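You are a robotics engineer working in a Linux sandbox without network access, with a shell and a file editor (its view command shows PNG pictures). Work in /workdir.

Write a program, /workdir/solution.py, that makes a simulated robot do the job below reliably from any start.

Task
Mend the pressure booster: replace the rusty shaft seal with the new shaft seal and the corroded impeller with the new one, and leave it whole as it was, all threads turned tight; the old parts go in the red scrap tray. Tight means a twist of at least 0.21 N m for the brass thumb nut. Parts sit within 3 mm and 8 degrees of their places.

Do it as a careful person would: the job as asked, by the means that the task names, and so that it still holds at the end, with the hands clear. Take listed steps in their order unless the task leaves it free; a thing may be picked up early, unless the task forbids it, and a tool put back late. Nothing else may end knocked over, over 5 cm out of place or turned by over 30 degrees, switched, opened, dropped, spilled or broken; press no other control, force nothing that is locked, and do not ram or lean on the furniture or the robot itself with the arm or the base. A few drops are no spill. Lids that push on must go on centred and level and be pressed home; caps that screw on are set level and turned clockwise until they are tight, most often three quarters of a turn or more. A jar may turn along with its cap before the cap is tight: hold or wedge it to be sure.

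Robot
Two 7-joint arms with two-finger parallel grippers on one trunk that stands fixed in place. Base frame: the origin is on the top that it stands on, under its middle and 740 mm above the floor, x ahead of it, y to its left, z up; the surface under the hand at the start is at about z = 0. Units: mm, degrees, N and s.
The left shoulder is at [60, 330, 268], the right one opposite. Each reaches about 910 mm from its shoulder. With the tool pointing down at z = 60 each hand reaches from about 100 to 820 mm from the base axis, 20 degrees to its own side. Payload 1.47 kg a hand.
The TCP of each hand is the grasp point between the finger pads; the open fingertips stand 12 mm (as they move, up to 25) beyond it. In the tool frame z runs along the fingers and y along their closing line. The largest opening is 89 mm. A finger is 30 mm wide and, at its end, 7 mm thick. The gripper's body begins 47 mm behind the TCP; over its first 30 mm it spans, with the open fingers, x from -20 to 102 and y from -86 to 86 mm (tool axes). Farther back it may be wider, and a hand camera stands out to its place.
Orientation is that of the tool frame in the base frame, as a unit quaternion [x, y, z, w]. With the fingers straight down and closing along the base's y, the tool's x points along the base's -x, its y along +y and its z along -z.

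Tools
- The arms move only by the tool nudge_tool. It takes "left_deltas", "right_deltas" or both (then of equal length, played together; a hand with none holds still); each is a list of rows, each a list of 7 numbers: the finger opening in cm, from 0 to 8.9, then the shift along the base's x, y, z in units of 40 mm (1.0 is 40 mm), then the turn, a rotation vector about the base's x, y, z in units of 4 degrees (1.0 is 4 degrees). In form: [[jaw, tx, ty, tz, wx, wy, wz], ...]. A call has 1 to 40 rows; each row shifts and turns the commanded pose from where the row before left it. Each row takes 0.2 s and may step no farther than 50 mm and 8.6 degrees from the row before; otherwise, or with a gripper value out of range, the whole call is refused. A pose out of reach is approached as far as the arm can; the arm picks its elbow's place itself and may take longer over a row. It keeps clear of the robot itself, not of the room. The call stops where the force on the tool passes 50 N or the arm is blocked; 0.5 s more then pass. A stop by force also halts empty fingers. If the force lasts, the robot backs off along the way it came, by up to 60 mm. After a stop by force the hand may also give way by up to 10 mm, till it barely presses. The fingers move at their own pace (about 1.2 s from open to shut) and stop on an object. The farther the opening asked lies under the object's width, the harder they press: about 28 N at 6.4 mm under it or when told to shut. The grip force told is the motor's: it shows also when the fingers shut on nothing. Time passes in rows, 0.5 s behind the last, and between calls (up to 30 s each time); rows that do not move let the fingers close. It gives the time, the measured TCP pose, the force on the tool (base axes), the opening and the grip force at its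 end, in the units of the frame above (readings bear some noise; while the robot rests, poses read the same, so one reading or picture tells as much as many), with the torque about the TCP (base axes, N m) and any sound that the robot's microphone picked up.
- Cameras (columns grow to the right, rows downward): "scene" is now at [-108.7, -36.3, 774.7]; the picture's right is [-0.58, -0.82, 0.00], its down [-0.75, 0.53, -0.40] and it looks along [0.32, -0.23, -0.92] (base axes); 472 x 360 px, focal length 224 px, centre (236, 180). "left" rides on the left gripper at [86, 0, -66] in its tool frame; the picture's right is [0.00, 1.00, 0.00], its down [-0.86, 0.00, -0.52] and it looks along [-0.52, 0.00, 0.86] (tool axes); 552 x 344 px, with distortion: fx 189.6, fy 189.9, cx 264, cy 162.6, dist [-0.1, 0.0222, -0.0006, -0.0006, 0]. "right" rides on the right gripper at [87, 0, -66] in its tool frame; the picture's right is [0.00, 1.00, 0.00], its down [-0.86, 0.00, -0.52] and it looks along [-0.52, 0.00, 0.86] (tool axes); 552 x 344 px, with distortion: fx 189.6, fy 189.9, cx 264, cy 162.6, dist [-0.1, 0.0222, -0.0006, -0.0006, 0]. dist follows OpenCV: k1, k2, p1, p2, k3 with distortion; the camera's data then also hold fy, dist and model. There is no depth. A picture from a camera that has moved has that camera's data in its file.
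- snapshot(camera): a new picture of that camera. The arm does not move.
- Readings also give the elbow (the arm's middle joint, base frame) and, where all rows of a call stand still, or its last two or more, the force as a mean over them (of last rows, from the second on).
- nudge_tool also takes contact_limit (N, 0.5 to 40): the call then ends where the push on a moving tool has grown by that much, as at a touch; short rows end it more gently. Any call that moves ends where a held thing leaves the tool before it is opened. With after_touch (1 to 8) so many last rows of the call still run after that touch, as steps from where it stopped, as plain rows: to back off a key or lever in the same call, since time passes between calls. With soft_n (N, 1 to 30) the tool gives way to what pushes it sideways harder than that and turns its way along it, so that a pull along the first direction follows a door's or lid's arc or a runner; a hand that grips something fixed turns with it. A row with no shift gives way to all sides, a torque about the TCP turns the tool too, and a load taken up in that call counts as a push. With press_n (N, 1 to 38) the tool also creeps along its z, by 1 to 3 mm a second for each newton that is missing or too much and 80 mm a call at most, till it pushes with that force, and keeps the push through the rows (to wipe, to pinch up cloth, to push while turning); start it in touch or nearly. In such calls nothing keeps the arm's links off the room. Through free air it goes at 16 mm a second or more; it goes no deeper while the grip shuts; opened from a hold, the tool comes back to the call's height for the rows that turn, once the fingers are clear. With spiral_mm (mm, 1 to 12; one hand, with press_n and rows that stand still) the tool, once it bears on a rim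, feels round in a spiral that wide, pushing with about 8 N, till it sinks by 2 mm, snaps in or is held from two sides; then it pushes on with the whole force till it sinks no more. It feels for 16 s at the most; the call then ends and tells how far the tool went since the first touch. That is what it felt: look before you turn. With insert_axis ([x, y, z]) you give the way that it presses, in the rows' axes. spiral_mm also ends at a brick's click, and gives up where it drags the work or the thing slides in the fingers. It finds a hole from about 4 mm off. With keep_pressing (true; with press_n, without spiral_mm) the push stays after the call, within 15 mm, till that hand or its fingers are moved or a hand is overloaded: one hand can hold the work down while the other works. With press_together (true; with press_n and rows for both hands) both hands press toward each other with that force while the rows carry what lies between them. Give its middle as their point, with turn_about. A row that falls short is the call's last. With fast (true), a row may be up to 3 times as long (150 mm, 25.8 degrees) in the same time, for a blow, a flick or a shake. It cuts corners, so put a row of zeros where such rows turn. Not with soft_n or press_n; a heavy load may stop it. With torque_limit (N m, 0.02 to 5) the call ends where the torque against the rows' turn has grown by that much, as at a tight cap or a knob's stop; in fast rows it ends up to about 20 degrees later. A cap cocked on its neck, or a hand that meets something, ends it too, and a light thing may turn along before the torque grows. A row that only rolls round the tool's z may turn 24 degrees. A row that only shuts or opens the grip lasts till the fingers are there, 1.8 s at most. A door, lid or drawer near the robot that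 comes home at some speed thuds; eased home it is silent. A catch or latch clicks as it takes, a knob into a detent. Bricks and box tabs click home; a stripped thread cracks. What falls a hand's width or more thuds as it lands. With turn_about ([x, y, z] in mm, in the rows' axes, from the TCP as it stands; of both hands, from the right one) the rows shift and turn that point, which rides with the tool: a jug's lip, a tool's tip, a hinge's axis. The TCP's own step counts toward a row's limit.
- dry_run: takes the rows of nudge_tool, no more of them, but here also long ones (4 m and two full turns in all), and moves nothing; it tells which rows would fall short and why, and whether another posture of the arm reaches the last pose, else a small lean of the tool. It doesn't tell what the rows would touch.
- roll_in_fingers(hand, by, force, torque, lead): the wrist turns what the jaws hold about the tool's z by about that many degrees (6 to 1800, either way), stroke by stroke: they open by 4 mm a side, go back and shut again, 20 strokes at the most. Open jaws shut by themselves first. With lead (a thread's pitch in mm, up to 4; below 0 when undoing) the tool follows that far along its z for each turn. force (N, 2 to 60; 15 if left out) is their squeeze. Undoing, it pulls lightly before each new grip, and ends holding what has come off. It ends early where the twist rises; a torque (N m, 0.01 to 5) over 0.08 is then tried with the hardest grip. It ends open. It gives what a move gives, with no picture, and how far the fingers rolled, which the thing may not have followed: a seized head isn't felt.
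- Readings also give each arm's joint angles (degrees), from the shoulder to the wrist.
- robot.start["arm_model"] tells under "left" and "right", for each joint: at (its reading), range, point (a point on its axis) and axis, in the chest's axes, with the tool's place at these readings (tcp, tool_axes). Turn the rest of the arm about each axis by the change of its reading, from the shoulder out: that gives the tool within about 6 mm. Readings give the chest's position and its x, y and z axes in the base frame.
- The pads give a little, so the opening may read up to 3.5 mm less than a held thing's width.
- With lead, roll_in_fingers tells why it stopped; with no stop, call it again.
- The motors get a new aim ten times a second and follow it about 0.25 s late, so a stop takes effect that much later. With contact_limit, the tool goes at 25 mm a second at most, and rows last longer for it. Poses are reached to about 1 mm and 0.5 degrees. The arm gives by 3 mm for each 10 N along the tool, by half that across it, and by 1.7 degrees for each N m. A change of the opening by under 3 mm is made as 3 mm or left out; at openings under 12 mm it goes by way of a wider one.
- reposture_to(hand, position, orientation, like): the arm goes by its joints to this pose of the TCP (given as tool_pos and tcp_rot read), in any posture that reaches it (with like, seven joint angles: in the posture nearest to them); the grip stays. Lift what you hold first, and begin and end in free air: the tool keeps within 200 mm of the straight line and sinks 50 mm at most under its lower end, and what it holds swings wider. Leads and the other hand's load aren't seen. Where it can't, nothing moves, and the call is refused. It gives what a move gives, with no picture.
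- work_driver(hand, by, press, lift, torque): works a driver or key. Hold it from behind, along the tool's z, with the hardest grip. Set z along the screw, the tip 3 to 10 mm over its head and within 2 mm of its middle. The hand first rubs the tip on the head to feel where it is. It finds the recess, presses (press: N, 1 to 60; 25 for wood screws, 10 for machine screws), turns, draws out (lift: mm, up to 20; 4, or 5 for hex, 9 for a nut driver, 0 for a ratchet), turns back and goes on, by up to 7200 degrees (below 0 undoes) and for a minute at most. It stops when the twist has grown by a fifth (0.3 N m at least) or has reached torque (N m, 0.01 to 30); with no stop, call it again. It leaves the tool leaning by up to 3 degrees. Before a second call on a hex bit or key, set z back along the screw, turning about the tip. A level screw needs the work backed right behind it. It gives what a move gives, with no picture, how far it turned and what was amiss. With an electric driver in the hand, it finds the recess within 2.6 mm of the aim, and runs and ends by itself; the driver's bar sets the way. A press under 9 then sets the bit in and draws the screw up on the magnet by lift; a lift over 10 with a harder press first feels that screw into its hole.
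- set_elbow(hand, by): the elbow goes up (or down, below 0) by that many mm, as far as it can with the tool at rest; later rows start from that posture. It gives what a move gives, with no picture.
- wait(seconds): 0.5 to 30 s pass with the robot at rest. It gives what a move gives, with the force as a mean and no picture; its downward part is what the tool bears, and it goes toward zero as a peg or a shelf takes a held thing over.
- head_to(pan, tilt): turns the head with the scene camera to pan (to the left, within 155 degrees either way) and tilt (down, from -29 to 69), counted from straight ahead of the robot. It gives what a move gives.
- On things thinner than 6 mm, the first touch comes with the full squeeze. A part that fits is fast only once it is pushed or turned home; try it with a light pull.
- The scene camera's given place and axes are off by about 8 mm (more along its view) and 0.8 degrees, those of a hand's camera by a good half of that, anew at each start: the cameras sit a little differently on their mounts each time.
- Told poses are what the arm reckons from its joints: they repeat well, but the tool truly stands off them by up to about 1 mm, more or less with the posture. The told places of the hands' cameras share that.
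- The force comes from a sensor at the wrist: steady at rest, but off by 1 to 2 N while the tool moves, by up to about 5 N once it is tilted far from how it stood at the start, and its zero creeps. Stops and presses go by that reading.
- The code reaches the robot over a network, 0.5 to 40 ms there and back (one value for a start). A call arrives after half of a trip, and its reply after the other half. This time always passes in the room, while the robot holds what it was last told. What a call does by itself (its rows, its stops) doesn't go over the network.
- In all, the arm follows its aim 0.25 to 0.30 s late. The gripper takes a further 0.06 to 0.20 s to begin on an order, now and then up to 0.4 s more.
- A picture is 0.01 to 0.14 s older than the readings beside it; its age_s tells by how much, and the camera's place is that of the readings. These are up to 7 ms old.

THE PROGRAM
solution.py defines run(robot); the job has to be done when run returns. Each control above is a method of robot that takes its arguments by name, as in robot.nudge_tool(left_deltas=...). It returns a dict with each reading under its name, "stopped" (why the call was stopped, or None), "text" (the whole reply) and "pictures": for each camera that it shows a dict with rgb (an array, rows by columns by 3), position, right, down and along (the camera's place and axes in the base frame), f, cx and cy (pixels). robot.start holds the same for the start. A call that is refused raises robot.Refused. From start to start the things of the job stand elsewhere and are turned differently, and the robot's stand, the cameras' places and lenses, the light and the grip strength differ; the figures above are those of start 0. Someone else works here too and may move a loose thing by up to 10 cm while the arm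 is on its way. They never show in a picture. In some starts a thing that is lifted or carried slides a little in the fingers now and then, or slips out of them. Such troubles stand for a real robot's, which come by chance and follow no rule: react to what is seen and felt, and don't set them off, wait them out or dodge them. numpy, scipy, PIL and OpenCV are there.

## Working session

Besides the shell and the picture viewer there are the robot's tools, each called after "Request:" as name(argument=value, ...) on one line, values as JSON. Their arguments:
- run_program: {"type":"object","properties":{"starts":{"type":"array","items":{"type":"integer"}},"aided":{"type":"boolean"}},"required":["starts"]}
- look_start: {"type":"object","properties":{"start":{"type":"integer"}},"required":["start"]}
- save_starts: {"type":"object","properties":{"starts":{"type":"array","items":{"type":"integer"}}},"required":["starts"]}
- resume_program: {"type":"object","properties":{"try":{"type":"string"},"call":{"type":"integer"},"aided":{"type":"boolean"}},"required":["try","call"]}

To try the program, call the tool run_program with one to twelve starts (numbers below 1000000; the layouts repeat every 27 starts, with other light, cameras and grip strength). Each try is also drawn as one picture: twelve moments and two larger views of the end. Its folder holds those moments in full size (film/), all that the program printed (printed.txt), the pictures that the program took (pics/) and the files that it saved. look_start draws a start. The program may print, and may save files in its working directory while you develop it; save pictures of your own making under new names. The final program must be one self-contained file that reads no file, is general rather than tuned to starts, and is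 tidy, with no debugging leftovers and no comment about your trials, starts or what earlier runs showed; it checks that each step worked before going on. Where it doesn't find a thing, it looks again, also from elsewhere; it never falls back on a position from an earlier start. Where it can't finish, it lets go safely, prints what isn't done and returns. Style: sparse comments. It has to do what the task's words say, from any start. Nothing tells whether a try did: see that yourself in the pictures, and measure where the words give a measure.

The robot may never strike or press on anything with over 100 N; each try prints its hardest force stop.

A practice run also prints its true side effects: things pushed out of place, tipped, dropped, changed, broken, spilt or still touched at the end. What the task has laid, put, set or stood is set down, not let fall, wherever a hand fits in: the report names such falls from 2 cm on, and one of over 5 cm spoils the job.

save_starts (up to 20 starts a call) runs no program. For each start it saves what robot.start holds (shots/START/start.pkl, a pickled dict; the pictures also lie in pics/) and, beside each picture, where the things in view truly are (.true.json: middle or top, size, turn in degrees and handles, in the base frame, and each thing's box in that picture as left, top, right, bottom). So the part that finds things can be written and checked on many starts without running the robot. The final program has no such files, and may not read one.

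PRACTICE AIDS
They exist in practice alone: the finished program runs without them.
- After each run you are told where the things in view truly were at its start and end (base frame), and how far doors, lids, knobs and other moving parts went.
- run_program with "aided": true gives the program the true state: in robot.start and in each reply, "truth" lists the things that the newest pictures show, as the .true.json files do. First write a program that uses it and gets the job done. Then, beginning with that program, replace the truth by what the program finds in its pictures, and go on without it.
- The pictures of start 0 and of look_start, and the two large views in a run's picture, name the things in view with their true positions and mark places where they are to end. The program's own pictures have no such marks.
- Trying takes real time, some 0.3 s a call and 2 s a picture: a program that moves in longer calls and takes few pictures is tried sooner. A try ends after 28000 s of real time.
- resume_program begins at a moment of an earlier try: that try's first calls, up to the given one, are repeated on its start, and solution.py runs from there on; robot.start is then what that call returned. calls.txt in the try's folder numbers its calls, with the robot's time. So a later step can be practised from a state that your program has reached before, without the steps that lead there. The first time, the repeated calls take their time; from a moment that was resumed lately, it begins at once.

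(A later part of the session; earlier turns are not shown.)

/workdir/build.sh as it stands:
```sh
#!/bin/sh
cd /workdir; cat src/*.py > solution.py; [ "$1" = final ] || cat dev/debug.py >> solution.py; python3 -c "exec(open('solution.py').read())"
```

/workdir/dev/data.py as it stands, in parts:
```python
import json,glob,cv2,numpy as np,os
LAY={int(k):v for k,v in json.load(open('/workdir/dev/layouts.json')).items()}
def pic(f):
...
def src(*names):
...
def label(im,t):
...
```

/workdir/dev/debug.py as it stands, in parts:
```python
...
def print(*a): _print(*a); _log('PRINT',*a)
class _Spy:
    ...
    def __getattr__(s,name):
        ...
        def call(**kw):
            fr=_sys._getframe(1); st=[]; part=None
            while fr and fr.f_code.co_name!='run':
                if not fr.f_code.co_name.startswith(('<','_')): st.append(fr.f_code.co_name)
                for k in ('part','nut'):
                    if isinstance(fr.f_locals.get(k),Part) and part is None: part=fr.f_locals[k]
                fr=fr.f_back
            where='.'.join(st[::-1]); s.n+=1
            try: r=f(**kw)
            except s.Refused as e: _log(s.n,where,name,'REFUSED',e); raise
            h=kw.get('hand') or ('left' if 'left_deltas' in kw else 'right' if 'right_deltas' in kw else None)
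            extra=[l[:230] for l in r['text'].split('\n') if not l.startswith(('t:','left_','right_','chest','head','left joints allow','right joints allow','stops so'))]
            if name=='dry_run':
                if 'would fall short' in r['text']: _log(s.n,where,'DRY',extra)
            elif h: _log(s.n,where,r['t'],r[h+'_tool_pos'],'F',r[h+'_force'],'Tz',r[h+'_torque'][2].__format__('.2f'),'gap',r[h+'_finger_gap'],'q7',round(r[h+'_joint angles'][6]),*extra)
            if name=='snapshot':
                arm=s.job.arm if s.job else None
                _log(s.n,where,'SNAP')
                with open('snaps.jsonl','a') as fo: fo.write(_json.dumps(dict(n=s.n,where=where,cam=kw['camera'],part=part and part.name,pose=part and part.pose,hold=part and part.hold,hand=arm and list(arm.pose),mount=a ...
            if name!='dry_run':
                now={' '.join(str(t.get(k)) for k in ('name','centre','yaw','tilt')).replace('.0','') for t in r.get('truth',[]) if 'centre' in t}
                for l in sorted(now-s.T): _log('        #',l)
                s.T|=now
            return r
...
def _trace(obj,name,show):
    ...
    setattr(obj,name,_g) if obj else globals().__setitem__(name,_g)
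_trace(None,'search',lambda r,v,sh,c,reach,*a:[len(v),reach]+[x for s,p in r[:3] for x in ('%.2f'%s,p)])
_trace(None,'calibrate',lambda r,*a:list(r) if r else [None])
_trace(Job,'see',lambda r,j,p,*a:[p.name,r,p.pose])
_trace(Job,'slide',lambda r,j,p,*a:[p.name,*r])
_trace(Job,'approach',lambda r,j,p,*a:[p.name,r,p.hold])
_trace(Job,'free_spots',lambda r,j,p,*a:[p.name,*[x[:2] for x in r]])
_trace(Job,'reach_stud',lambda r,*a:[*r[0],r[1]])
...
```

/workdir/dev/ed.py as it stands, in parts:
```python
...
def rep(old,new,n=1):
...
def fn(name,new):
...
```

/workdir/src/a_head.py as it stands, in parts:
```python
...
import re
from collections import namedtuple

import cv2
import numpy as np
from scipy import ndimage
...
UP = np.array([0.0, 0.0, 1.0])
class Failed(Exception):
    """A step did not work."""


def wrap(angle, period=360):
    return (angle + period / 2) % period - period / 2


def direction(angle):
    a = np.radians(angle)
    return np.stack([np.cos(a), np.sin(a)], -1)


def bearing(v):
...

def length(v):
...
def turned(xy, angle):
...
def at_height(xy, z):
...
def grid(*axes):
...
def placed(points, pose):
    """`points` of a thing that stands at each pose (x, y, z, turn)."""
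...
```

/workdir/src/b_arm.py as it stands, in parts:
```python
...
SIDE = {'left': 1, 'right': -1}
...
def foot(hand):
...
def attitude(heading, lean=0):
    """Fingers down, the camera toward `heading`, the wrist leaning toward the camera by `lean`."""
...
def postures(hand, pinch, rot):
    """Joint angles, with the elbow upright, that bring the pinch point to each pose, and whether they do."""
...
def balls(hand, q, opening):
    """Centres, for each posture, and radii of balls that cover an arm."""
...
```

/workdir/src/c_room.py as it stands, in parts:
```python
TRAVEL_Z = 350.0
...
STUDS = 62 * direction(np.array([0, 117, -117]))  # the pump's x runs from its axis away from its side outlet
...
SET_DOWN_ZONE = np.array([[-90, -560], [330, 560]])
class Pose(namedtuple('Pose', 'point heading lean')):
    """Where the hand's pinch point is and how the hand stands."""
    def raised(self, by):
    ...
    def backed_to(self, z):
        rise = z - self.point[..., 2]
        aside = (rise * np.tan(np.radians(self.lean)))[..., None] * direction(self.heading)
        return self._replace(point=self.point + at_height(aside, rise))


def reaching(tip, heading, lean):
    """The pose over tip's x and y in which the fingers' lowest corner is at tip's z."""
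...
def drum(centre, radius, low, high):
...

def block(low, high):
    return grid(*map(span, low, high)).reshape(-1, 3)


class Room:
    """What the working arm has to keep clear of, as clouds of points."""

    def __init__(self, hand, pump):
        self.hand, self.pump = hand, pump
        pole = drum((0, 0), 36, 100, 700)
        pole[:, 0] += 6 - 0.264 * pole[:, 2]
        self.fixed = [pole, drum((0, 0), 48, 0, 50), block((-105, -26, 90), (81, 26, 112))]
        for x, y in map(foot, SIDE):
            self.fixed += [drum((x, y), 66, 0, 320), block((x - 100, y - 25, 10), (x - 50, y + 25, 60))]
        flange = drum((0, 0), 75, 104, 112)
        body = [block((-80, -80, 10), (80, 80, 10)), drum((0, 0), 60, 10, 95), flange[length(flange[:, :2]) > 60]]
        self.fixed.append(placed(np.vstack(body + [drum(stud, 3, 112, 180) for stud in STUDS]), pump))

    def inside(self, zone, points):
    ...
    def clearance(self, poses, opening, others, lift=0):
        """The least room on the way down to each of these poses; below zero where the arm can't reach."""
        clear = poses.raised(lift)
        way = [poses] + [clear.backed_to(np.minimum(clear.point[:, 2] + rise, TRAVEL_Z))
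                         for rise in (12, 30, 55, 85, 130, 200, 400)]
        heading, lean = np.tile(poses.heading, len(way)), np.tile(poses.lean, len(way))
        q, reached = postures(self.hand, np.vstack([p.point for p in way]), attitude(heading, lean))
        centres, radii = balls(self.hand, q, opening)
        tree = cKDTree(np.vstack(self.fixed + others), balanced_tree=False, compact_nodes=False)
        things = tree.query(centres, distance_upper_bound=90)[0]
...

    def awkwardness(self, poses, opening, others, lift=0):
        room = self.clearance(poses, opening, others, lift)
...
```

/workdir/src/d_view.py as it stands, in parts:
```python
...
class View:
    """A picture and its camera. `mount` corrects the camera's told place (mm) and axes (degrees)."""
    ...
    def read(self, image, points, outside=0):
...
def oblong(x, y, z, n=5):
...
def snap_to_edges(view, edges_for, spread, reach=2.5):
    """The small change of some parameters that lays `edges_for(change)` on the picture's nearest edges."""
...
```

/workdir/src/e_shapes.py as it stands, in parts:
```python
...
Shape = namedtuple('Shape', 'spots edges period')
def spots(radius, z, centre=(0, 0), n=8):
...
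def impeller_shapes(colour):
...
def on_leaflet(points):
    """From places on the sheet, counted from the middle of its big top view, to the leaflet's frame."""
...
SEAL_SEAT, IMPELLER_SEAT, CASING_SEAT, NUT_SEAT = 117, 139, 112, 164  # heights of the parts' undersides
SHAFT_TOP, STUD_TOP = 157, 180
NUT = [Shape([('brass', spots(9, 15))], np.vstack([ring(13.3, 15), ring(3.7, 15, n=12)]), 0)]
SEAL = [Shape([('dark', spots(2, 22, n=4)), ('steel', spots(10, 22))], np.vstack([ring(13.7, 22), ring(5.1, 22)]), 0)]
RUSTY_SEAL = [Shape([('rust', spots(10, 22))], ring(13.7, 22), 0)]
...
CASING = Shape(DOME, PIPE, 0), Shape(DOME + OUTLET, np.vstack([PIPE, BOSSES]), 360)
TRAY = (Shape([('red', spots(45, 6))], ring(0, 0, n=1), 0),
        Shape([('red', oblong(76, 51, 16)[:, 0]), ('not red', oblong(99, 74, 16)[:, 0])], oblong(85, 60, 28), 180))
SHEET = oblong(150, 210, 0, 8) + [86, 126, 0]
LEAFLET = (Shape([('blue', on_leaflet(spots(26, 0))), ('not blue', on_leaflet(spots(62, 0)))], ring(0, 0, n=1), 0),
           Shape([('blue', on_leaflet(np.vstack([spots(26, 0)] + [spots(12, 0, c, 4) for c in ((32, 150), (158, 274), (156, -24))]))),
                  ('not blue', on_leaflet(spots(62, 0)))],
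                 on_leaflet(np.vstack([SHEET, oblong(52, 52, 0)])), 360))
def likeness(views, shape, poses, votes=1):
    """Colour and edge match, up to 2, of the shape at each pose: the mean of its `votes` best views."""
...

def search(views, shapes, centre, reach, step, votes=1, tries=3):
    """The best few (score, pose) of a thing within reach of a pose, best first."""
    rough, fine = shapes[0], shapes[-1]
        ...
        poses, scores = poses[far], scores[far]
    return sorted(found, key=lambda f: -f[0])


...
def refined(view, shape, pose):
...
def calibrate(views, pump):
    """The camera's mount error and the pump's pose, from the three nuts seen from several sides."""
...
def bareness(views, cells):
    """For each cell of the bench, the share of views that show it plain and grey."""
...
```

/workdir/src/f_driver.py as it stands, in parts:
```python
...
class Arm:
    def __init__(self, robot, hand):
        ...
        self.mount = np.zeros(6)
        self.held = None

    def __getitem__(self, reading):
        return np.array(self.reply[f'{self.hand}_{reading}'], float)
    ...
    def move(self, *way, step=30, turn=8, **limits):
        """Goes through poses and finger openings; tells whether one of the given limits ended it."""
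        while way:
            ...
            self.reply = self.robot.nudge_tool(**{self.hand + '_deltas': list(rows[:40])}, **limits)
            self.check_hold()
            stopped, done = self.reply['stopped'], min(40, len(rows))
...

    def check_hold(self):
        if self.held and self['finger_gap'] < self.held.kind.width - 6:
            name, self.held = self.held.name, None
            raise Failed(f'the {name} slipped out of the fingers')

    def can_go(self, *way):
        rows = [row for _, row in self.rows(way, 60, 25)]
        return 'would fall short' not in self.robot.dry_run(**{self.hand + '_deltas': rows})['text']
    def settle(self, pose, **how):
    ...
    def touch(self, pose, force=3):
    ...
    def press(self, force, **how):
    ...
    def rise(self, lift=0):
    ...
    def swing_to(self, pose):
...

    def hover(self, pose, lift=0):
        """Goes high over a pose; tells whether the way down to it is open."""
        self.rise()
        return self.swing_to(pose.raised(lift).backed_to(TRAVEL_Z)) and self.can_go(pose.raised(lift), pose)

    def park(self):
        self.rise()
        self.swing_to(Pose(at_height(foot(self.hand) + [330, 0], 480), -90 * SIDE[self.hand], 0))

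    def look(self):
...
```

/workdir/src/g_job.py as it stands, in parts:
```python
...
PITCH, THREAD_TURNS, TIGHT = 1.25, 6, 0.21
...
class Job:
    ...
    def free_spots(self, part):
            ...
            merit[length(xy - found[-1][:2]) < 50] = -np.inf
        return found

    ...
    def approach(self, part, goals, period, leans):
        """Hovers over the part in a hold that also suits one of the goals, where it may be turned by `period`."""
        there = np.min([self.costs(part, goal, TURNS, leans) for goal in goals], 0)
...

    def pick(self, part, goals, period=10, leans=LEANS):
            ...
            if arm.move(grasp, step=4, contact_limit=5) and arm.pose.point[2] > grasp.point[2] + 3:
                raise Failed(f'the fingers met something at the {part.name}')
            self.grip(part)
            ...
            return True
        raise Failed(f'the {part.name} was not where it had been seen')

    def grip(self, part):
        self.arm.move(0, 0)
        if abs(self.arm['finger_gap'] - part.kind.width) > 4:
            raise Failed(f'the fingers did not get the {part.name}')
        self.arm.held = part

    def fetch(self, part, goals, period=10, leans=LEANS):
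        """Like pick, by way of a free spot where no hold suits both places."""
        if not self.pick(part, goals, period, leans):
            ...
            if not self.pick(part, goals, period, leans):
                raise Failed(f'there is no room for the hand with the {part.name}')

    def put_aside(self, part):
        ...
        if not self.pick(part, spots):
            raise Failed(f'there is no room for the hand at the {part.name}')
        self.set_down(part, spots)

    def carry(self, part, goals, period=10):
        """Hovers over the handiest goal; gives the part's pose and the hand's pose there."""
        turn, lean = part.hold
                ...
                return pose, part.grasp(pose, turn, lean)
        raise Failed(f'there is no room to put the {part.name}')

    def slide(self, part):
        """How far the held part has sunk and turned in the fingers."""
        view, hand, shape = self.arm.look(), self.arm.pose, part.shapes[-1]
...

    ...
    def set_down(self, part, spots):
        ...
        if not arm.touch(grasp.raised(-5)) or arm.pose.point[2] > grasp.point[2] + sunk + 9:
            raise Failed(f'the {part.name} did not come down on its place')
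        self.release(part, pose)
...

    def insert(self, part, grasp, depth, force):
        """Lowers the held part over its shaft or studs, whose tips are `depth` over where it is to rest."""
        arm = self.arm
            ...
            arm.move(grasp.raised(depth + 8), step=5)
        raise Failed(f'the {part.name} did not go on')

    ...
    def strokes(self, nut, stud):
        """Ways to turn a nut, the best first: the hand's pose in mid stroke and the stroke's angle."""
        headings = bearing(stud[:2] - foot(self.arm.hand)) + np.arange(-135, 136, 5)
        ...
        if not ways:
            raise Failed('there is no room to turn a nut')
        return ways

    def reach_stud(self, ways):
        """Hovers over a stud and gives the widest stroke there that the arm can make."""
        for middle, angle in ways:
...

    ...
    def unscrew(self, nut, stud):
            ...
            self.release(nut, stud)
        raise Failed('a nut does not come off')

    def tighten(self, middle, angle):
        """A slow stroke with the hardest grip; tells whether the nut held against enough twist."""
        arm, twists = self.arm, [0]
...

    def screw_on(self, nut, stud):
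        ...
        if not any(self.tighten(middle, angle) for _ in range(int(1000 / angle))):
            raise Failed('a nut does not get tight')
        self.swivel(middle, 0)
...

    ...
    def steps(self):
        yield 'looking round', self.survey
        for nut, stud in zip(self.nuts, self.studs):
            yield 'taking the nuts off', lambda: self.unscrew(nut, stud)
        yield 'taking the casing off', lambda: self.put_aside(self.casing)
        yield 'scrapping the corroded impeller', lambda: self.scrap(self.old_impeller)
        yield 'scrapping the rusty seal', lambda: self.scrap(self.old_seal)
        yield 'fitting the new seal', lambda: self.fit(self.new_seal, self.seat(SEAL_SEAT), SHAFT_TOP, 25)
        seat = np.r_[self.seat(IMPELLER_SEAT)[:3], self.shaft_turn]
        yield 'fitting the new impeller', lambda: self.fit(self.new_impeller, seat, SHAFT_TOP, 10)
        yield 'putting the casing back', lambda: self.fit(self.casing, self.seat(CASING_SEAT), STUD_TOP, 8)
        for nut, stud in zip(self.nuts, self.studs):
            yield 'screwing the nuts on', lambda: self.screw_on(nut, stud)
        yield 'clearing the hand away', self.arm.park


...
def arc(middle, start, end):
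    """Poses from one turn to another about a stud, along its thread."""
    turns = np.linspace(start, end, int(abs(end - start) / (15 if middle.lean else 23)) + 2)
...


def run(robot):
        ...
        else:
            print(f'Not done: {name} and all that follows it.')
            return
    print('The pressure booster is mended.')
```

```bash
cd /workdir && cp -r src dev/src_024 && cat > src/g_bench.py <<'EOF'
# ---- What is where ----

# width: across the grip; tips: height of the fingertips over the underside; grips: the hand's headings on it
Kind = namedtuple('Kind', 'radius height width tips grips')
TURNS = np.arange(0, 360, 10)
NUTS, SEALS = Kind(14, 15, 27, 2, TURNS), Kind(14, 22, 27, 5, TURNS)
IMPELLERS, CASINGS = Kind(36, 20, 20, 10, np.arange(0, 360, 90)), Kind(75, 80, 39, 57, np.arange(18, 360, 36))
LOOKOUTS = ([(170, -130, 0), (230, -130, -170), (310, 100, 0), (300, 400, 20), (200, 540, 20), (30, 560, 100)],
            [(120, -250, -90), (330, -100, -60), (130, 0, -10), (-20, 130, -150), (260, 280, -30), (-130, 420, 170)])


class Part:
    def __init__(self, name, kind, shapes, least, pose=None):
        self.name, self.kind, self.shapes, self.pose = name, kind, shapes, pose
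        self.least = least  # the likeness from which it counts as seen
        self.hold = None  # the hand's heading relative to the part, and its lean

    @property
    def on_pump(self):
        return self.pose[2] >= CASING_SEAT

    def is_at(self, pose):
        return length((self.pose - pose)[:2]) < 4 and self.on_pump

    def grasp(self, pose, turn, lean):
        return reaching(pose[:3] + self.kind.tips * UP, pose[3] + turn, lean)


def lift_from(pose):
    """How far a part has to go straight up from a pose to be free."""
    return STUD_TOP + 15 - pose[2] if pose[2] >= CASING_SEAT else 30 * (pose[2] == TRAY_FLOOR)


def best(found, least):
    score, pose = max(found, key=lambda f: f[0], default=(0, None))
    return pose if score > least else None


class Bench:
    def __init__(self, robot):
        self.robot, self.arm = robot, None

    def head_views(self):
        yield View(self.robot.start['pictures']['scene'])
        for pan in (0, 90, -90):
            self.robot.head_to(pan=pan, tilt=69)
            yield View(self.robot.snapshot(camera='scene')['pictures']['scene'])

    def look_from(self, places):
        arm, views = self.arm, []
        arm.rise()
        for x, y, heading in places:
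            pose = Pose(np.array([x, y, TRAVEL_Z]), heading, 0)
            if arm.room.clearance(pose, 40, [])[0] > 10 and arm.travel(pose):
                views.append(arm.look())
        return views

    def look_round(self):
        for lookouts in LOOKOUTS:
            yield self.look_from(np.array(lookouts) * [1, SIDE[self.arm.hand], SIDE[self.arm.hand]])

    def find_pump(self):
        pump = next((p for p in map(sight_pump, self.head_views()) if p is not None), None)
        if pump is None:
            raise Failed('the pump was not found')
        if not self.arm:
            self.arm, self.idle = (Arm(self.robot, h) for h in sorted(SIDE, key=lambda h: length(foot(h) - pump[:2])))
        arm, views = self.arm, []
        self.idle.park()
        arm.move(40)
        for turns in ((-135, -45, 45, 135), (100, 0, -100)):
            for turn in turns:
                heading = bearing(pump[:2] - foot(arm.hand)) + turn
                aside, z = (0, TRAVEL_Z) if abs(turn) > 90 else (-20, 265)
                if arm.swing_to(Pose(at_height(pump[:2] + aside * direction(heading), z), heading, 0)):
                    views.append(arm.look())
            fit = calibrate(views, pump)
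            if fit:
                arm.mount, self.pump = fit
                arm.room = Room(arm.hand, self.pump, balls(self.idle.hand, self.idle['joint angles'][None], 89))
                return views
        raise Failed("the pump's nuts were not made out")

    def survey(self):
        views = self.find_pump()
        self.studs = [np.r_[stud, 0] for stud in placed(at_height(STUDS, NUT_SEAT), self.pump)]
        self.nuts = [Part('nut', NUTS, NUT, 1.55, stud) for stud in self.studs]
        self.casing = Part('casing', CASINGS, CASING, 1.45, self.seat(CASING_SEAT))
        self.old_impeller = Part('corroded impeller', IMPELLERS, CORRODED_IMPELLER, 1.1, self.seat(IMPELLER_SEAT))
        self.old_seal = Part('rusty seal', SEALS, RUSTY_SEAL, 1.2, self.seat(SEAL_SEAT))
        self.new_impeller = Part('new impeller', IMPELLERS, IMPELLER, 1.1)
        self.new_seal = Part('new seal', SEALS, SEAL, 1.5)
        self.parts = [*self.nuts, self.casing, self.old_impeller, self.old_seal, self.new_impeller, self.new_seal]
        for more in self.look_round():
            views += more
            if self.see_tray(views) and all(self.see(part, views, self.pump, 500) for part in self.parts[-2:]):
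                break
        else:
            raise Failed('the scrap tray and the new parts were not all found')
        self.find_leaflet(views)
        self.map_clutter(views)

    def find_leaflet(self, views):
        leaflet = best(search(views, LEAFLET, self.pump, 500, 8), 1.1)
        if leaflet is None:
            leaflet = best(search(list(self.head_views()), LEAFLET, self.pump, 500, 8), 1.0)
        if leaflet is not None:
            sheet = on_leaflet(block((-64, -86, 0), (241, 338, 0)))
            self.arm.room.fixed.append(placed(np.vstack([sheet, block((-32, -86, 0), (165, 338, 0))]), leaflet))

    def map_clutter(self, views):
        self.cells = self.pump[:3] + grid(np.arange(-500, 500, 5), np.arange(-650, 650, 5), [3])[:, :, 0]
        share, seen = bareness(views, self.cells)
        self.bare = share >= 0.5
        blobs = ndimage.label((share < 0.3) & (seen > 1))[0]
        known = blobs[self.distance(self.arm.room.fixed + self.loose()) < 15]
        clutter = self.cells[(blobs > 0) & ~np.isin(blobs, known)]
        self.arm.room.fixed += [at_height(clutter, z) for z in (15, 42)]

    def seat(self, z):
        return self.pump + [0, 0, z, 0]

    def in_tray(self, pose):
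        return (np.abs(turned(pose[:2] - self.tray[:2], -self.tray[3])) < TRAY_SIZE).all()

    def loose(self, but=None):
        drums = [drum(p.pose[:2], p.kind.radius, p.pose[2], p.pose[2] + p.kind.height)
                 for p in self.parts if p is not but and not p.on_pump]
        return drums + [placed(oblong(*TRAY_SIZE, 28, 24)[:, 0], self.tray)]

    def distance(self, clouds):
        points = np.vstack(clouds)
        tree = cKDTree(np.unique(points[points[:, 2] < 400, :2].round(), axis=0))
        return np.minimum(tree.query(self.cells[..., :2], distance_upper_bound=200)[0], 200)

    def free_spots(self, part):
        """Places on the bare bench for a part, the handiest first; the best one for the casing is kept free."""
        xy, others, arm = self.cells[..., :2], self.loose(part), self.arm
        if part is not self.casing and self.casing.on_pump:
            others += [drum(spot[:2], CASINGS.radius, 0, CASINGS.height) for spot in self.free_spots(self.casing)[:1]]
        room = np.minimum(5 * ndimage.distance_transform_edt(self.bare), self.distance(arm.room.fixed + others))
        room, reach = room - part.kind.radius, length(xy - foot(arm.hand))
        merit = np.minimum(room, 55) - length(xy - self.pump[:2]) / 15
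        merit[(room < 12) | (reach < 215) | (reach > 700) | (arm.room.inside(SET_DOWN_ZONE, xy) < 0)] = -np.inf
        found = []
        while len(found) < 6 and np.isfinite(merit.max()):
            found.append(np.r_[xy.reshape(-1, 2)[merit.argmax()], 0, 0])
            merit[length(xy - found[-1][:2]) < 70] = -np.inf
        return found

    def tray_spots(self, part):
        x, y = (32, 8) if part.kind is IMPELLERS else (48, 23)
        places = [np.r_[p, 0] for p in placed(grid([-x, x], [0, -y, y], [TRAY_FLOOR]).reshape(-1, 3), self.tray)]
        others = [p for p in self.parts if p is not part and self.in_tray(p.pose)]
        return [s for s in places if all(length((s - p.pose)[:2]) > p.kind.radius + 30 for p in others)]

    def see_tray(self, views):
        pose = best(search(views, TRAY, self.pump, 600, 12), 1.4)
        if pose is not None:
            self.tray = pose
        return pose is not None

    def sightings(self, part, views, centre, reach):
        step = 2.5 if reach < 200 or part.kind.radius < 20 else 5
        others = [p.pose[:3] for p in self.parts if p is not part and p.kind is part.kind and p.pose is not None]
        return [(score, pose) for score, pose in search(views, part.shapes, centre, reach, step, min(len(views), 2))
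                if all(length(pose[:3] - other) > 20 for other in others)]

    def see(self, part, views, centre, reach):
        """Updates the part's pose from these views; tells whether it was there."""
        pose = best(self.sightings(part, views, centre, reach), part.least)
        if pose is not None:
            part.pose = refined(views[0], part.shapes[-1], pose) if len(views) == 1 else pose
        return pose is not None

    def resting_places(self, part):
        """Where a lost part may lie: the middle and the reach of each level."""
        levels = [(self.pump, 600), (self.tray + [0, 0, TRAY_FLOOR, 0], 75), (self.seat(10), 85),
                  (self.seat(CASING_SEAT), 70), (self.seat(SEAL_SEAT), 45)]
        if part.kind is NUTS:
            return levels + [(stud + [0, 0, THREAD, 0], 3) for stud in self.studs]
        return levels + [(self.seat(z), 3) for z in range(SEAL_SEAT + 2, STUD_TOP + 2, 4)]

    def seek(self, part):
        """Looks for a part all round the place where it was last, then over the whole bench."""
        headings = bearing(part.pose[:2] - foot(self.arm.hand)) + np.array([-120, -40, 40, 120])
        views = self.look_from(at_height(part.pose[:2] - 20 * direction(headings), headings))
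        for more in chain([[]], self.look_round()):
            views += more
            if len(views) > 1:
                pose = best([f for level in self.resting_places(part) for f in self.sightings(part, views, *level)],
                            part.least)
                if pose is not None:
                    part.pose = pose
                    return
        raise Failed(f'the {part.name} was not found')


EOF
git mv -k x y 2>/dev/null; rm src/g_job.py; cat > src/h_job.py <<'EOF'
# ---- The job ----

LEANS = (0, 10, 18, 25, 32, -10, -20, -30, -40, -50)
TIGHT = 0.21  # N m


def arc(middle, start, end):
    """Poses from one turn to another about a stud, along its thread."""
    turns = np.linspace(start, end, int(abs(end - start) / (15 if middle.lean else 23)) + 2)[1:]
    return [Pose(middle.point + PITCH * turn / 360 * UP, middle.heading + turn, middle.lean) for turn in turns]


class Job:
    def __init__(self, robot):
        self.bench = Bench(robot)

    @property
    def arm(self):
        return self.bench.arm

    def costs(self, part, pose, turns, leans):
        holds = grid(turns, leans)
        grasps = part.grasp(pose, *holds.reshape(-1, 2).T)
        cost = self.arm.room.awkwardness(grasps, part.kind.width + 12, self.bench.loose(part), lift_from(pose))
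        return cost.reshape(holds.shape[:2])

    def approach(self, part, goals, period, leans):
        """Hovers over the part in a hold that also suits one of the goals, where it may be turned by `period`."""
        grips = part.kind.grips
        if period:
            there = [self.costs(part, goal, grips + by, leans) for goal in goals for by in range(0, 360, period)]
        else:
            there = [self.costs(part, goal, TURNS[::2], leans).min(0) for goal in goals]
        cost = self.costs(part, part.pose, grips, leans) + np.min(there, 0)
        for _ in range(6):
            if np.isinf(cost.min()):
                break
            i, j = np.unravel_index(cost.argmin(), cost.shape)
            part.hold = grips[i], leans[j]
            if self.arm.hover(part.grasp(part.pose, *part.hold), lift_from(part.pose)):
                return True
            cost[np.abs(wrap(grips - grips[i])) <= 10, j] = np.inf
        return False

    def pick(self, part, goals, period=0, leans=LEANS):
        """Takes the part up; tells whether there is a hold that suits the goals."""
        arm, bench = self.arm, self.bench
        for _ in range(5):
            arm.rise()
            arm.move(part.kind.width + 12)
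            if not goals or not self.approach(part, goals, period, leans):
                return False
            planned, lift = part.grasp(part.pose, *part.hold), lift_from(part.pose)
            arm.move(planned.raised(lift).backed_to(planned.point[2] + max(55, lift)))
            known = part.is_at(bench.pump) and part.kind is not IMPELLERS
            if not known and not bench.see(part, [arm.look()], part.pose, 130):
                bench.seek(part)
                continue
            turn = min(part.kind.grips, key=lambda grip: abs(wrap(part.pose[3] + grip - planned.heading)))
            grasp = part.grasp(part.pose, turn, planned.lean)
            if length(grasp.point - planned.point) > 8 or abs(wrap(grasp.heading - planned.heading)) > 12:
                continue
            part.hold = turn, planned.lean
            arm.settle(grasp.backed_to(part.pose[2] + part.kind.height + 15))
            if arm.move(grasp, step=4, contact_limit=5) and arm.pose.point[2] > grasp.point[2] + 3:
                raise Failed(f'the fingers met something at the {part.name}')
            self.grip(part)
            arm.move(grasp.raised(lift or 8), step=4)
            arm.rise()
            return True
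        raise Failed(f'the {part.name} was not where it had been seen')

    def grip(self, part):
        self.arm.move(0, 0)
        if abs(self.arm['finger_gap'] - part.kind.width) > 4:
            raise Lost(f'the fingers did not get the {part.name}', part)
        self.arm.held = part

    def release(self, part, pose):
        self.arm.held, part.pose = None, pose
        self.arm.move(part.kind.width + 12)

    def fetch(self, part, goals, period=0, leans=LEANS):
        """Like pick, by way of a free spot where no hold suits both places."""
        if not self.pick(part, goals, period, leans):
            self.put_aside(part)
            if not self.pick(part, goals, period, leans):
                raise Failed(f'there is no room for the hand with the {part.name}')

    def put_aside(self, part):
        places = self.bench.free_spots(part)
        if not self.pick(part, places):
            raise Failed(f'there is no room for the hand at the {part.name}')
        self.set_down(part, places)

    def carry(self, part, goals, period=0):
        """Hovers over the handiest goal; gives the part's pose and the hand's pose there."""
        turn, lean = part.hold
        turns = np.arange(0, 360, period or 10)
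        cost = np.array([self.costs(part, goal, turn + turns, [lean])[:, 0] + 2 * i for i, goal in enumerate(goals)])
        for _ in range(10):
            if not np.isfinite(cost).any():
                break
            i, j = np.unravel_index(cost.argmin(), cost.shape)
            pose = goals[i] + [0, 0, 0, turns[j]]
            if self.arm.hover(part.grasp(pose, turn, lean), lift_from(pose)):
                return pose, part.grasp(pose, turn, lean)
            cost[i] += np.where(np.abs(wrap(turns - turns[j])) <= 10, np.inf, 15)
        raise Failed(f'there is no room to put the {part.name}')

    def slide(self, part):
        """How far the held part has sunk and turned in the fingers."""
        view, hand, shape = self.arm.look(), self.arm.pose, part.shapes[-1]
        nominal = np.r_[hand.point - part.grasp(np.zeros(4), *part.hold).point, hand.heading - part.hold[0]]
        loose = part.kind is CASINGS
        poses = nominal + grid([0], [0], np.arange(-16, 4, 0.5), np.arange(-12, 13) * loose).reshape(-1, 4)
        pose = poses[likeness([view], shape._replace(spots=shape.spots[:1]), poses).argmax()]
        pose = pose + snap_to_edges(view, lambda c: placed(shape.edges, pose + c), [0.3, 1, 3, 3])
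        return nominal[2] - pose[2], (pose[3] - nominal[3]) * loose

    def set_down(self, part, places):
        arm = self.arm
        pose, grasp = self.carry(part, places)
        sunk, lift = max(0, self.slide(part)[0]), lift_from(pose)
        arm.move(grasp.raised(lift).backed_to(grasp.point[2] + sunk + 45))
        met = arm.move(grasp.raised(sunk + max(lift, 8)), grasp.raised(sunk + 8), step=5, contact_limit=5)
        if not (met or arm.touch(grasp.raised(-5))) or arm.pose.point[2] > grasp.point[2] + sunk + 12:
            self.bench.bare[length(self.bench.cells - pose[:3]) < 20] = False
            raise Failed(f'the {part.name} did not come down on its place')
        self.release(part, pose)
        arm.rise(lift)

    def insert(self, part, grasp, depth, force):
        """Lowers the held part over its shaft or studs, whose tips are `depth` over where it is to rest."""
        arm = self.arm
        for harder in (1, 1.25, 1.5):
            arm.move(grasp.raised(depth + 30))
            sunk, twisted = self.slide(part)
            aim = grasp._replace(heading=grasp.heading - twisted)
            arm.settle(aim.raised(depth + max(sunk, 0) + 8), step=10)
            arm.touch(aim._replace(point=at_height(arm.pose.point, aim.point[2] + min(sunk, 0) - 6)))
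            if arm.pose.point[2] > aim.point[2] + 2:
                arm.press(harder * force, spiral_mm=4)
            if arm.pose.point[2] < aim.point[2] + max(sunk, 0) + 4:
                return
            arm.move(aim.raised(depth + 8), step=5)
        raise Failed(f'the {part.name} did not go on')

    def press_home(self, part, force=0, lean=0):
        """Feels with the fingertips whether the part's top is as low as it belongs, and presses it down if not."""
        arm, top = self.arm, part.pose[:3] + part.kind.height * UP
        over = reaching(top - at_height(5 * np.sign(lean) * direction(arm.pose.heading), 0), arm.pose.heading, lean)
        arm.move(arm.pose.raised(top[2] + 22 - arm.pose.point[2]))
        arm.move(over.raised(14), 14)
        arm.touch(over.raised(-4))
        if force and arm.pose.point[2] > over.point[2] + 1.3:
            arm.move(*[arm.opening] * 12, press_n=force)
        proud = arm.pose.point[2] - over.point[2]
        arm.rise(20)
        if abs(proud) > 2.8:
            raise Lost(f'the top of the {part.name} is {proud:.0f} mm off its height', part)

    def scrap(self, part):
        bench = self.bench
        if part.on_pump or not bench.in_tray(part.pose):
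            self.fetch(part, bench.tray_spots(part))
            self.carry(part, bench.tray_spots(part))
            if not any(map(bench.see_tray, chain([[self.arm.look()]], bench.look_round()))):
                raise Failed('the scrap tray was not found')
            self.set_down(part, bench.tray_spots(part))

    def fit(self, part, seat, tip, force):
        period = part.shapes[-1].period
        self.fetch(part, [seat], period, (0, 10))
        pose, grasp = self.carry(part, [seat], period)
        self.insert(part, grasp, tip - seat[2], force)
        self.release(part, pose)
        self.press_home(part, 1.4 * force)

    def strokes(self, nut, stud):
        """Ways to turn a nut, the best first: the hand's pose in mid stroke and the stroke's angle."""
        headings = bearing(stud[:2] - foot(self.arm.hand)) + np.arange(-135, 136, 5)
        pipe = drum(self.bench.pump[:2], 8, 170, CASING_SEAT + CASINGS.height)
        ways = []
        for lean in LEANS[:4]:
            room = self.arm.room.clearance(nut.grasp(stud, headings, np.full(len(headings), lean)), 36, [pipe], 25)
            for free in ndimage.find_objects(ndimage.label(room > 7)[0]):
                ways.append((nut.grasp(stud, headings[free].mean(), lean), np.ptp(headings[free])))
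        ways = sorted((way for way in ways if way[1] >= 45), key=lambda way: 3 * way[0].lean - way[1])
        if not ways:
            raise Failed('there is no room to turn a nut')
        return ways

    def reach_stud(self, ways):
        """Hovers over a stud and gives the widest stroke there that the arm can make."""
        def farthest(middle, turn):
            for short in np.arange(turn, 0, -5 * np.sign(turn)):
                if self.arm.can_go(middle.raised(30), middle, *arc(middle, 0, short + 5 * np.sign(turn))):
                    return short
            return 0
        for middle, angle in ways:
            if self.arm.hover(middle, 30):
                ends = farthest(middle, -angle / 2), farthest(middle, angle / 2)
                if np.ptp(ends) >= 45:
                    return middle._replace(heading=middle.heading + np.mean(ends)), np.ptp(ends)
        raise Failed('there is no room to turn a nut')

    def swivel(self, middle, to, *then):
        self.arm.move(*arc(middle, wrap(self.arm.pose.heading - middle.heading), to), *then, turn=24, fast=True)

    def stroke(self, middle, angle):
        """Turns back, grips, turns by `angle` along the thread and lets go."""
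        self.swivel(middle, -angle / 2, 18, *arc(middle, -angle / 2, angle / 2), 18, 36)

    def unscrew(self, nut, stud):
        arm = self.arm
        arm.move(36)
        middle, angle = self.reach_stud(self.strokes(nut, stud))
        arm.settle(middle.raised(30))
        arm.move(middle, step=8)
        done = 0
        for needed in 360 * THREAD / PITCH + np.array([90, 450, 1200, 2400]):
            while done < needed:
                here = middle.raised(min(THREAD, PITCH * (done + angle / 2) / 360))
                self.stroke(here, angle)
                done += angle
            self.swivel(here, 0)
            self.grip(nut)
            if not arm.touch(here.raised(14), 6):
                nut.hold = here.heading, here.lean
                arm.rise(16)
                return self.set_down(nut, self.bench.free_spots(nut))
            self.release(nut, stud)
        raise Failed('a nut does not come off')

    def take_off(self, part):
        if part.kind is NUTS and part.pose[2] == NUT_SEAT:
            self.unscrew(part, part.pose)
        elif part.on_pump:
            self.put_aside(part)

    def tighten(self, middle, angle):
        """A slow stroke with the hardest grip; tells whether the nut held against enough twist."""
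        arm, twist = self.arm, 0
        self.swivel(middle, angle / 2, 0, 0)
        if arm.move(*arc(middle, angle / 2, -angle / 2), turn=4, torque_limit=0.12):
            for _ in range(20):
                if twist > 1.45 * TIGHT or wrap(arm.pose.heading - middle.heading) < -angle / 2:
                    break
                arm.move(Pose(arm.pose.point, arm.pose.heading - 2.5, middle.lean), 0, 0)
                twist = max(twist, arm['torque'][2])
        arm.move(36)
        return twist > 1.2 * TIGHT

    def screw_on(self, nut, stud):
        arm, ways = self.arm, self.strokes(nut, stud)[:1]
        if nut.pose[2] == NUT_SEAT:
            self.unscrew(nut, stud)
        self.fetch(nut, [stud], leans=(ways[0][0].lean,))
        middle, angle = self.reach_stud(ways)
        self.insert(nut, middle.raised(THREAD), STUD_TOP - NUT_SEAT - THREAD, 5)
        self.release(nut, stud)
        arm.move(36)
        left = 360 * THREAD / PITCH
        while left > 65:
            by = min(angle, left - 45)
            self.stroke(middle.raised(PITCH * (left - by / 2) / 360), -by)
            left -= by
        if not any(self.tighten(middle, angle) for _ in range(int(1500 / angle))):
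            raise Failed('a nut does not get tight')
        self.swivel(middle, 0)
        self.press_home(nut, lean=middle.lean)

    def read_shaft(self):
        """The old impeller shows how the shaft's flats stand."""
        bench, impeller = self.bench, self.bench.old_impeller
        outward = bearing(bench.pump[:2] - foot(self.arm.hand))
        for turn in (0, 60, -60):
            pose = Pose(at_height(bench.pump, 215), outward + turn, 0)
            if self.arm.hover(pose):
                self.arm.move(pose)
                if bench.see(impeller, [self.arm.look()], impeller.pose, 5):
                    self.impeller_seat = np.r_[bench.pump[:2], IMPELLER_SEAT, impeller.pose[3]]
                    return
        raise Failed('the corroded impeller was not made out')

    def recover(self, trouble):
        """Sets down whatever is held, lifts the hand clear and finds what was lost."""
        arm = self.arm
        if arm.held:
            arm.rise(60)
            self.set_down(arm.held, self.bench.free_spots(arm.held))
        else:
            arm.move(max(arm.opening, arm['finger_gap'] + 8, 36))
            arm.rise(20)
        if isinstance(trouble, Lost):
            self.bench.seek(trouble.part)

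    def attempt(self, name, step, *arguments):
        trouble = None
        for _ in range(6):
            try:
                if trouble and self.arm:
                    self.recover(trouble)
                step(*arguments)
                return True
            except Failed as failure:
                print(f'While {name}: {failure}.')
                trouble = failure
        return False

    def give_up(self):
        arm = self.arm
        for action in (lambda: self.recover(None), lambda: arm.held and self.lower_here(), lambda: arm.park()):
            with suppress(Failed):
                action()

    def lower_here(self):
        self.arm.move(self.arm.pose.raised(-TRAVEL_Z), step=5, contact_limit=3)
        self.release(self.arm.held, self.arm.held.pose)

    def steps(self):
        bench = self.bench
        yield 'looking round', bench.survey
        for nut in bench.nuts:
            yield 'taking the nuts off', self.take_off, nut
        yield 'taking the casing off', self.take_off, bench.casing
        yield 'looking into the pump', self.read_shaft
        yield 'scrapping the corroded impeller', self.scrap, bench.old_impeller
        yield 'scrapping the rusty seal', self.scrap, bench.old_seal
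        yield 'fitting the new seal', self.fit, bench.new_seal, bench.seat(SEAL_SEAT), SHAFT_TOP, 25
        yield 'fitting the new impeller', self.fit, bench.new_impeller, self.impeller_seat, SHAFT_TOP, 10
        yield 'putting the casing back', self.fit, bench.casing, bench.seat(CASING_SEAT), STUD_TOP, 8
        for nut, stud in zip(bench.nuts, bench.studs):
            yield 'screwing the nuts on', self.screw_on, nut, stud
        yield 'clearing the hand away', self.arm.park


def run(robot):
    job = Job(robot)
    for name, *step in job.steps():
        if not job.attempt(name, *step):
            if job.arm:
                job.give_up()
            print(f'Not done: {name} and all that follows it.')
            return
    print('The pressure booster is mended.')
EOF
cat > /tmp/e.py <<'EOF'
import sys; sys.path.insert(0,'/workdir/dev')
from ed import *
rep("from collections import namedtuple\n","from collections import namedtuple\nfrom contextlib import suppress\nfrom itertools import chain\n")
rep('''    """A step did not work."""
''','''    """A step did not work."""


class Lost(Failed):
    """A part is not where it should be."""

    def __init__(self, message, part):
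        super().__init__(message)
        self.part = part
''')
rep("SHAFT_TOP, STUD_TOP = 157, 180\n","""SHAFT_TOP, STUD_TOP, PITCH, THREAD = 157, 180, 1.25, 7.5
TRAY_SIZE, TRAY_FLOOR = (85, 60), 4
IMPELLER, CORRODED_IMPELLER = impeller_shapes('brass'), impeller_shapes('green')
""")
rep("Shape([('red', spots(45, 6))]","Shape([('red', np.vstack([spots(45, 6), spots(70, 16, n=24), spots(90, 16, n=24)]))]")
rep("oblong(85, 60, 28), 180","oblong(*TRAY_SIZE, 28), 180")
rep("    return sorted(found, key=lambda f: -f[0])","    return found")
rep("of a thing within reach of a pose, best first.","of a thing within reach of a pose.")
rep("votes=1, tries=3","votes=1, tries=4")
rep('''    def __init__(self, hand, pump):
        self.hand, self.pump = hand, pump
        pole = drum((0, 0), 36, 100, 700)
        pole[:, 0] += 6 - 0.264 * pole[:, 2]
        self.fixed = [pole, drum((0, 0), 48, 0, 50), block((-105, -26, 90), (81, 26, 112))]
''','''    def __init__(self, hand, pump, other_arm):
        self.hand, self.pump = hand, pump
        mast = drum((0, 0), 36, 100, 700)
        mast[:, 0] += 6 - 0.264 * mast[:, 2]
        self.tall = [mast, drum((-170, 0), 120, 700, 850)]
        self.tall += [sphere(centre, radius + 22) for centre, radius in zip(other_arm[0][0], other_arm[1])]
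        self.fixed = self.tall + [drum((0, 0), 48, 0, 50), block((-105, -26, 90), (81, 26, 112))]
''')
rep('''def block(low''','''def sphere(centre, radius):
    z = np.linspace(-1, 1, int(radius ** 2 / 15))
    return centre + radius * at_height(np.sqrt(1 - z * z)[:, None] * direction(137.5 * np.arange(len(z))), z)


def block(low''')
rep("clear.point[:, 2] + rise","clear.point[..., 2] + rise")
rep('''    def awkwardness(''','''    def swing_is_free(self, start, end):
        """Whether the straight way between two postures keeps as clear of the robot as its ends do, or well clear."""
        centres, radii = balls(self.hand, np.linspace(start, end, 40), 89)
        room = (cKDTree(np.vstack(self.tall)).query(centres, distance_upper_bound=200)[0] - radii).min(1)
        return room.min() > min(room[0] - 5, room[-1] - 5, 50)

    def awkwardness(''')
rep("        self.held = None\n\n    def __getitem__","        self.room = self.held = None\n\n    def __getitem__")
fn('check_hold','''
    def check_hold(self):
        part = self.held
        if part and self['finger_gap'] < part.kind.width - 6:
            self.held, part.pose = None, np.r_[self.pose.point[:2], 0, 0]
            raise Lost(f'the {part.name} slipped out of the fingers', part)
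''')
rep('''    def hover(self''','''    def travel(self, pose):
        """Swings to a pose, with the hand drawn in if it has to pass the mast or the other arm."""
        end = postures(self.hand, pose.point, attitude(pose.heading, pose.lean))[0][0]
        if self.room and not self.room.swing_is_free(self['joint angles'], end):
            for outward in -SIDE[self.hand] * np.array([self['joint angles'][0], end[0]]):
                self.swing_to(Pose(at_height(foot(self.hand) + 220 * direction(outward), TRAVEL_Z), outward, 0))
        return self.swing_to(pose)

    def hover(self''')
rep("return self.swing_to(pose.raised(lift)","return self.travel(pose.raised(lift)")
rep("self.swing_to(Pose(at_height(foot(self.hand) + [330, 0]","self.travel(Pose(at_height(foot(self.hand) + [330, 0]")
EOF
python3 /tmp/e.py
python3 - <<'EOF'
s=open('/workdir/dev/debug.py').read()
s=s.replace("_trace(Job,'see'","_trace(Bench,'seek',lambda r,j,p,*a:[p.name,p.pose])\n_trace(Bench,'see'").replace("_trace(Job,'free_spots'","_trace(Bench,'free_spots'").replace("for s,p in r[:3]","for s,p in sorted(r,key=lambda f:-f[0])[:2]").replace("[p.name,r,p.hold]","[p.name,r,p.hold and (int(p.hold[0]),p.hold[1])]")
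s=s.replace("'q7',round(r[h+'_joint angles'][6]),*extra","'q7',round(r[h+'_joint angles'][6]),*extra,*([r[h+'_joint angles']] if 'leant' in r['text'] or 'blocked' in r['text'] else [])")
open('/workdir/dev/debug.py','w').write(s)
EOF
./build.sh; cat > dev/plan_test.py <<'EOF'
import sys,time; sys.path.insert(0,'/workdir/dev')
from data import *
exec(src())
class FA:
    def hover(s,p,l=0): s.last=p; return True
def setup(k):
    L=LAY[k]; j=Job(None); b=j.bench; b.pump=np.r_[L['pump'][:2],0,180*(k in(3,4,15,24))]
    near,far=sorted(SIDE,key=lambda h:length(foot(h)-b.pump[:2]))
    q=postures(far,at_height(foot(far)+[330,0],480),attitude(-90*SIDE[far]))[0]
    b.arm=FA(); b.arm.hand=near; b.arm.room=Room(near,b.pump,balls(far,q,89))
    b.tray=np.r_[L['tray'][:2],0,L['tray'][-1]+90]
    b.seal=Part('seal',SEALS,SEAL,1,np.r_[L['seal'][:2],0,0]); b.imp=Part('imp',IMPELLERS,IMPELLER,1,np.r_[L['imp'][:2],0,L['imp'][-1]])
    b.oi=Part('oi',IMPELLERS,IMPELLER,1,b.seat(139)); b.os=Part('os',SEALS,SEAL,1,b.seat(117))
    b.parts=[b.seal,b.imp,b.oi,b.os]; return j,b
if __name__=='__main__':
  for k in map(int,sys.argv[1:]) if sys.argv[1:] else range(27):
    j,b=setup(k); out=[]; t=time.time()
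    def cl(p,pose): return int(b.arm.room.clearance(b.arm.last,p.kind.width+12,b.loose(p),lift_from(pose))[0])
    for p in (b.oi,b.os):
        if j.approach(p,b.tray_spots(p),0,LEANS): p.pose,g=j.carry(p,b.tray_spots(p)); out.append(f'{p.name} {p.hold[1]}/{cl(p,p.pose)}')
        else: out.append(p.name+' NO')
    for p,z in((b.seal,117),(b.imp,139)):
        if j.approach(p,[b.seat(z)+[0,0,0,90]],p.shapes[-1].period,(0,10)): out.append(f'{p.name} {p.hold[1]}/{cl(p,p.pose)}')
        elif j.approach(p,[np.r_[300,100*SIDE[b.arm.hand],0,0]],0,LEANS): out.append(f'{p.name} via {p.hold[1]}/{cl(p,p.pose)}')
        else: out.append(p.name+' NO')
        p.pose=b.seat(z)
    print(k,*out,'%.0fs'%(time.time()-t),sep=' | ')
EOF
python3 dev/plan_test.py
```

```text
0 | oi 10/24 | os 0/14 | seal 10/4 | imp 0/81 | 2s
1 | oi 18/24 | os 18/6 | seal 0/39 | imp 0/38 | 2s
2 | oi 0/23 | os 10/22 | seal 10/53 | imp 0/26 | 2s
3 | oi 10/15 | os 10/5 | seal 10/23 | imp 10/25 | 2s
4 | oi 0/29 | os 10/20 | seal 10/25 | imp 0/20 | 2s
5 | oi 0/21 | os 0/19 | seal via 32/11 | imp 10/66 | 2s
6 | oi 10/23 | os 18/14 | seal 10/17 | imp via 18/17 | 2s
7 | oi 0/21 | os -10/22 | seal 10/24 | imp 10/3 | 2s
8 | oi 0/23 | os 10/22 | seal 0/25 | imp via 18/55 | 2s
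9 | oi 0/21 | os 0/20 | seal 10/4 | imp via 18/25 | 2s
10 | oi 10/17 | os 18/13 | seal via 32/12 | imp 10/45 | 3s
11 | oi 10/22 | os 25/17 | seal 10/62 | imp 10/15 | 2s
12 | oi 10/24 | os 10/18 | seal 10/25 | imp 10/17 | 2s
13 | oi 10/23 | os -20/13 | seal 0/33 | imp 0/55 | 2s
14 | oi 10/23 | os 18/13 | seal 0/34 | imp 10/21 | 2s
15 | oi 0/23 | os 10/16 | seal 10/13 | imp via 25/14 | 2s
16 | oi 0/24 | os 10/18 | seal NO | imp 0/41 | 3s
17 | oi 0/25 | os 0/20 | seal via 32/24 | imp 10/13 | 3s
18 | oi 0/23 | os 0/19 | seal NO | imp 0/36 | 2s
19 | oi 10/18 | os 18/9 | seal 0/38 | imp via 25/13 | 3s
20 | oi 0/17 | os 18/20 | seal via 25/25 | imp 0/58 | 3s
21 | oi 0/28 | os 18/22 | seal 0/35 | imp 0/73 | 2s
22 | oi 0/19 | os 18/19 | seal 10/4 | imp 0/21 | 2s
23 | oi 0/23 | os 0/19 | seal via 18/8 | imp via 18/16 | 2s
24 | oi 0/23 | os 0/15 | seal 10/6 | imp 10/41 | 2s
25 | oi 10/15 | os 18/7 | seal 10/5 | imp 10/10 | 2s
26 | oi 0/23 | os 0/19 | seal 10/16 | imp 0/61 | 2s
```

```bash
cd /workdir && cat > /tmp/e.py <<'EOF'
import sys; sys.path.insert(0,'/workdir/dev')
from ed import *
rep("np.tan(np.radians(self.lean))","np.tan(np.radians(np.clip(self.lean, -25, 25)))")
rep("def approach(self, part, goals, period, leans):","def approach(self, part, goals, period, leans, limit=np.inf):")
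rep("""        cost = self.costs(part, part.pose, grips, leans) + np.min(there, 0)
""","""        here = self.costs(part, part.pose, grips, leans)
        cost = np.where(here < limit, here + np.min(there, 0), np.inf)
""")
rep("def pick(self, part, goals, period=0, leans=LEANS):","def pick(self, part, goals, period=0, leans=LEANS, limit=np.inf):")
rep("not self.approach(part, goals, period, leans):","not self.approach(part, goals, period, leans, limit):")
rep("""where no hold suits both places.\"\"\"
        if not self.pick(part, goals, period, leans):""","""where no easy hold suits both places.\"\"\"
        if not self.pick(part, goals, period, leans, limit=42):""")
EOF
python3 /tmp/e.py; sed -i 's/\[np.r_\[300,100\*SIDE\[b.arm.hand\],0,0\]\]/[np.r_[300,y*SIDE[b.arm.hand],0,0] for y in (0,250)]/' dev/plan_test.py; python3 dev/plan_test.py 0 5 7 9 10 15 16 17 18 22 23 24 25; ./build.sh
```

```text
0 | oi 10/24 | os 0/14 | seal 10/4 | imp 0/81 | 2s
5 | oi 0/21 | os 0/19 | seal via 32/11 | imp 10/66 | 3s
7 | oi 0/21 | os -10/22 | seal 10/24 | imp 10/3 | 2s
9 | oi 0/21 | os 0/20 | seal 10/4 | imp via 18/25 | 3s
10 | oi 10/17 | os 18/13 | seal via 32/12 | imp 10/45 | 3s
15 | oi 0/23 | os 10/16 | seal 10/13 | imp via 25/14 | 3s
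16 | oi 0/24 | os 10/18 | seal NO | imp 0/41 | 3s
17 | oi 0/25 | os 0/20 | seal via 32/24 | imp 10/13 | 3s
18 | oi 0/23 | os 0/19 | seal via 25/38 | imp 0/36 | 3s
22 | oi 0/19 | os 18/19 | seal 10/4 | imp 0/21 | 2s
23 | oi 0/23 | os 0/19 | seal via 18/8 | imp via 18/16 | 3s
24 | oi 0/23 | os 0/15 | seal 10/6 | imp 10/41 | 2s
25 | oi 10/15 | os 18/7 | seal 10/5 | imp 10/10 | 2s
```

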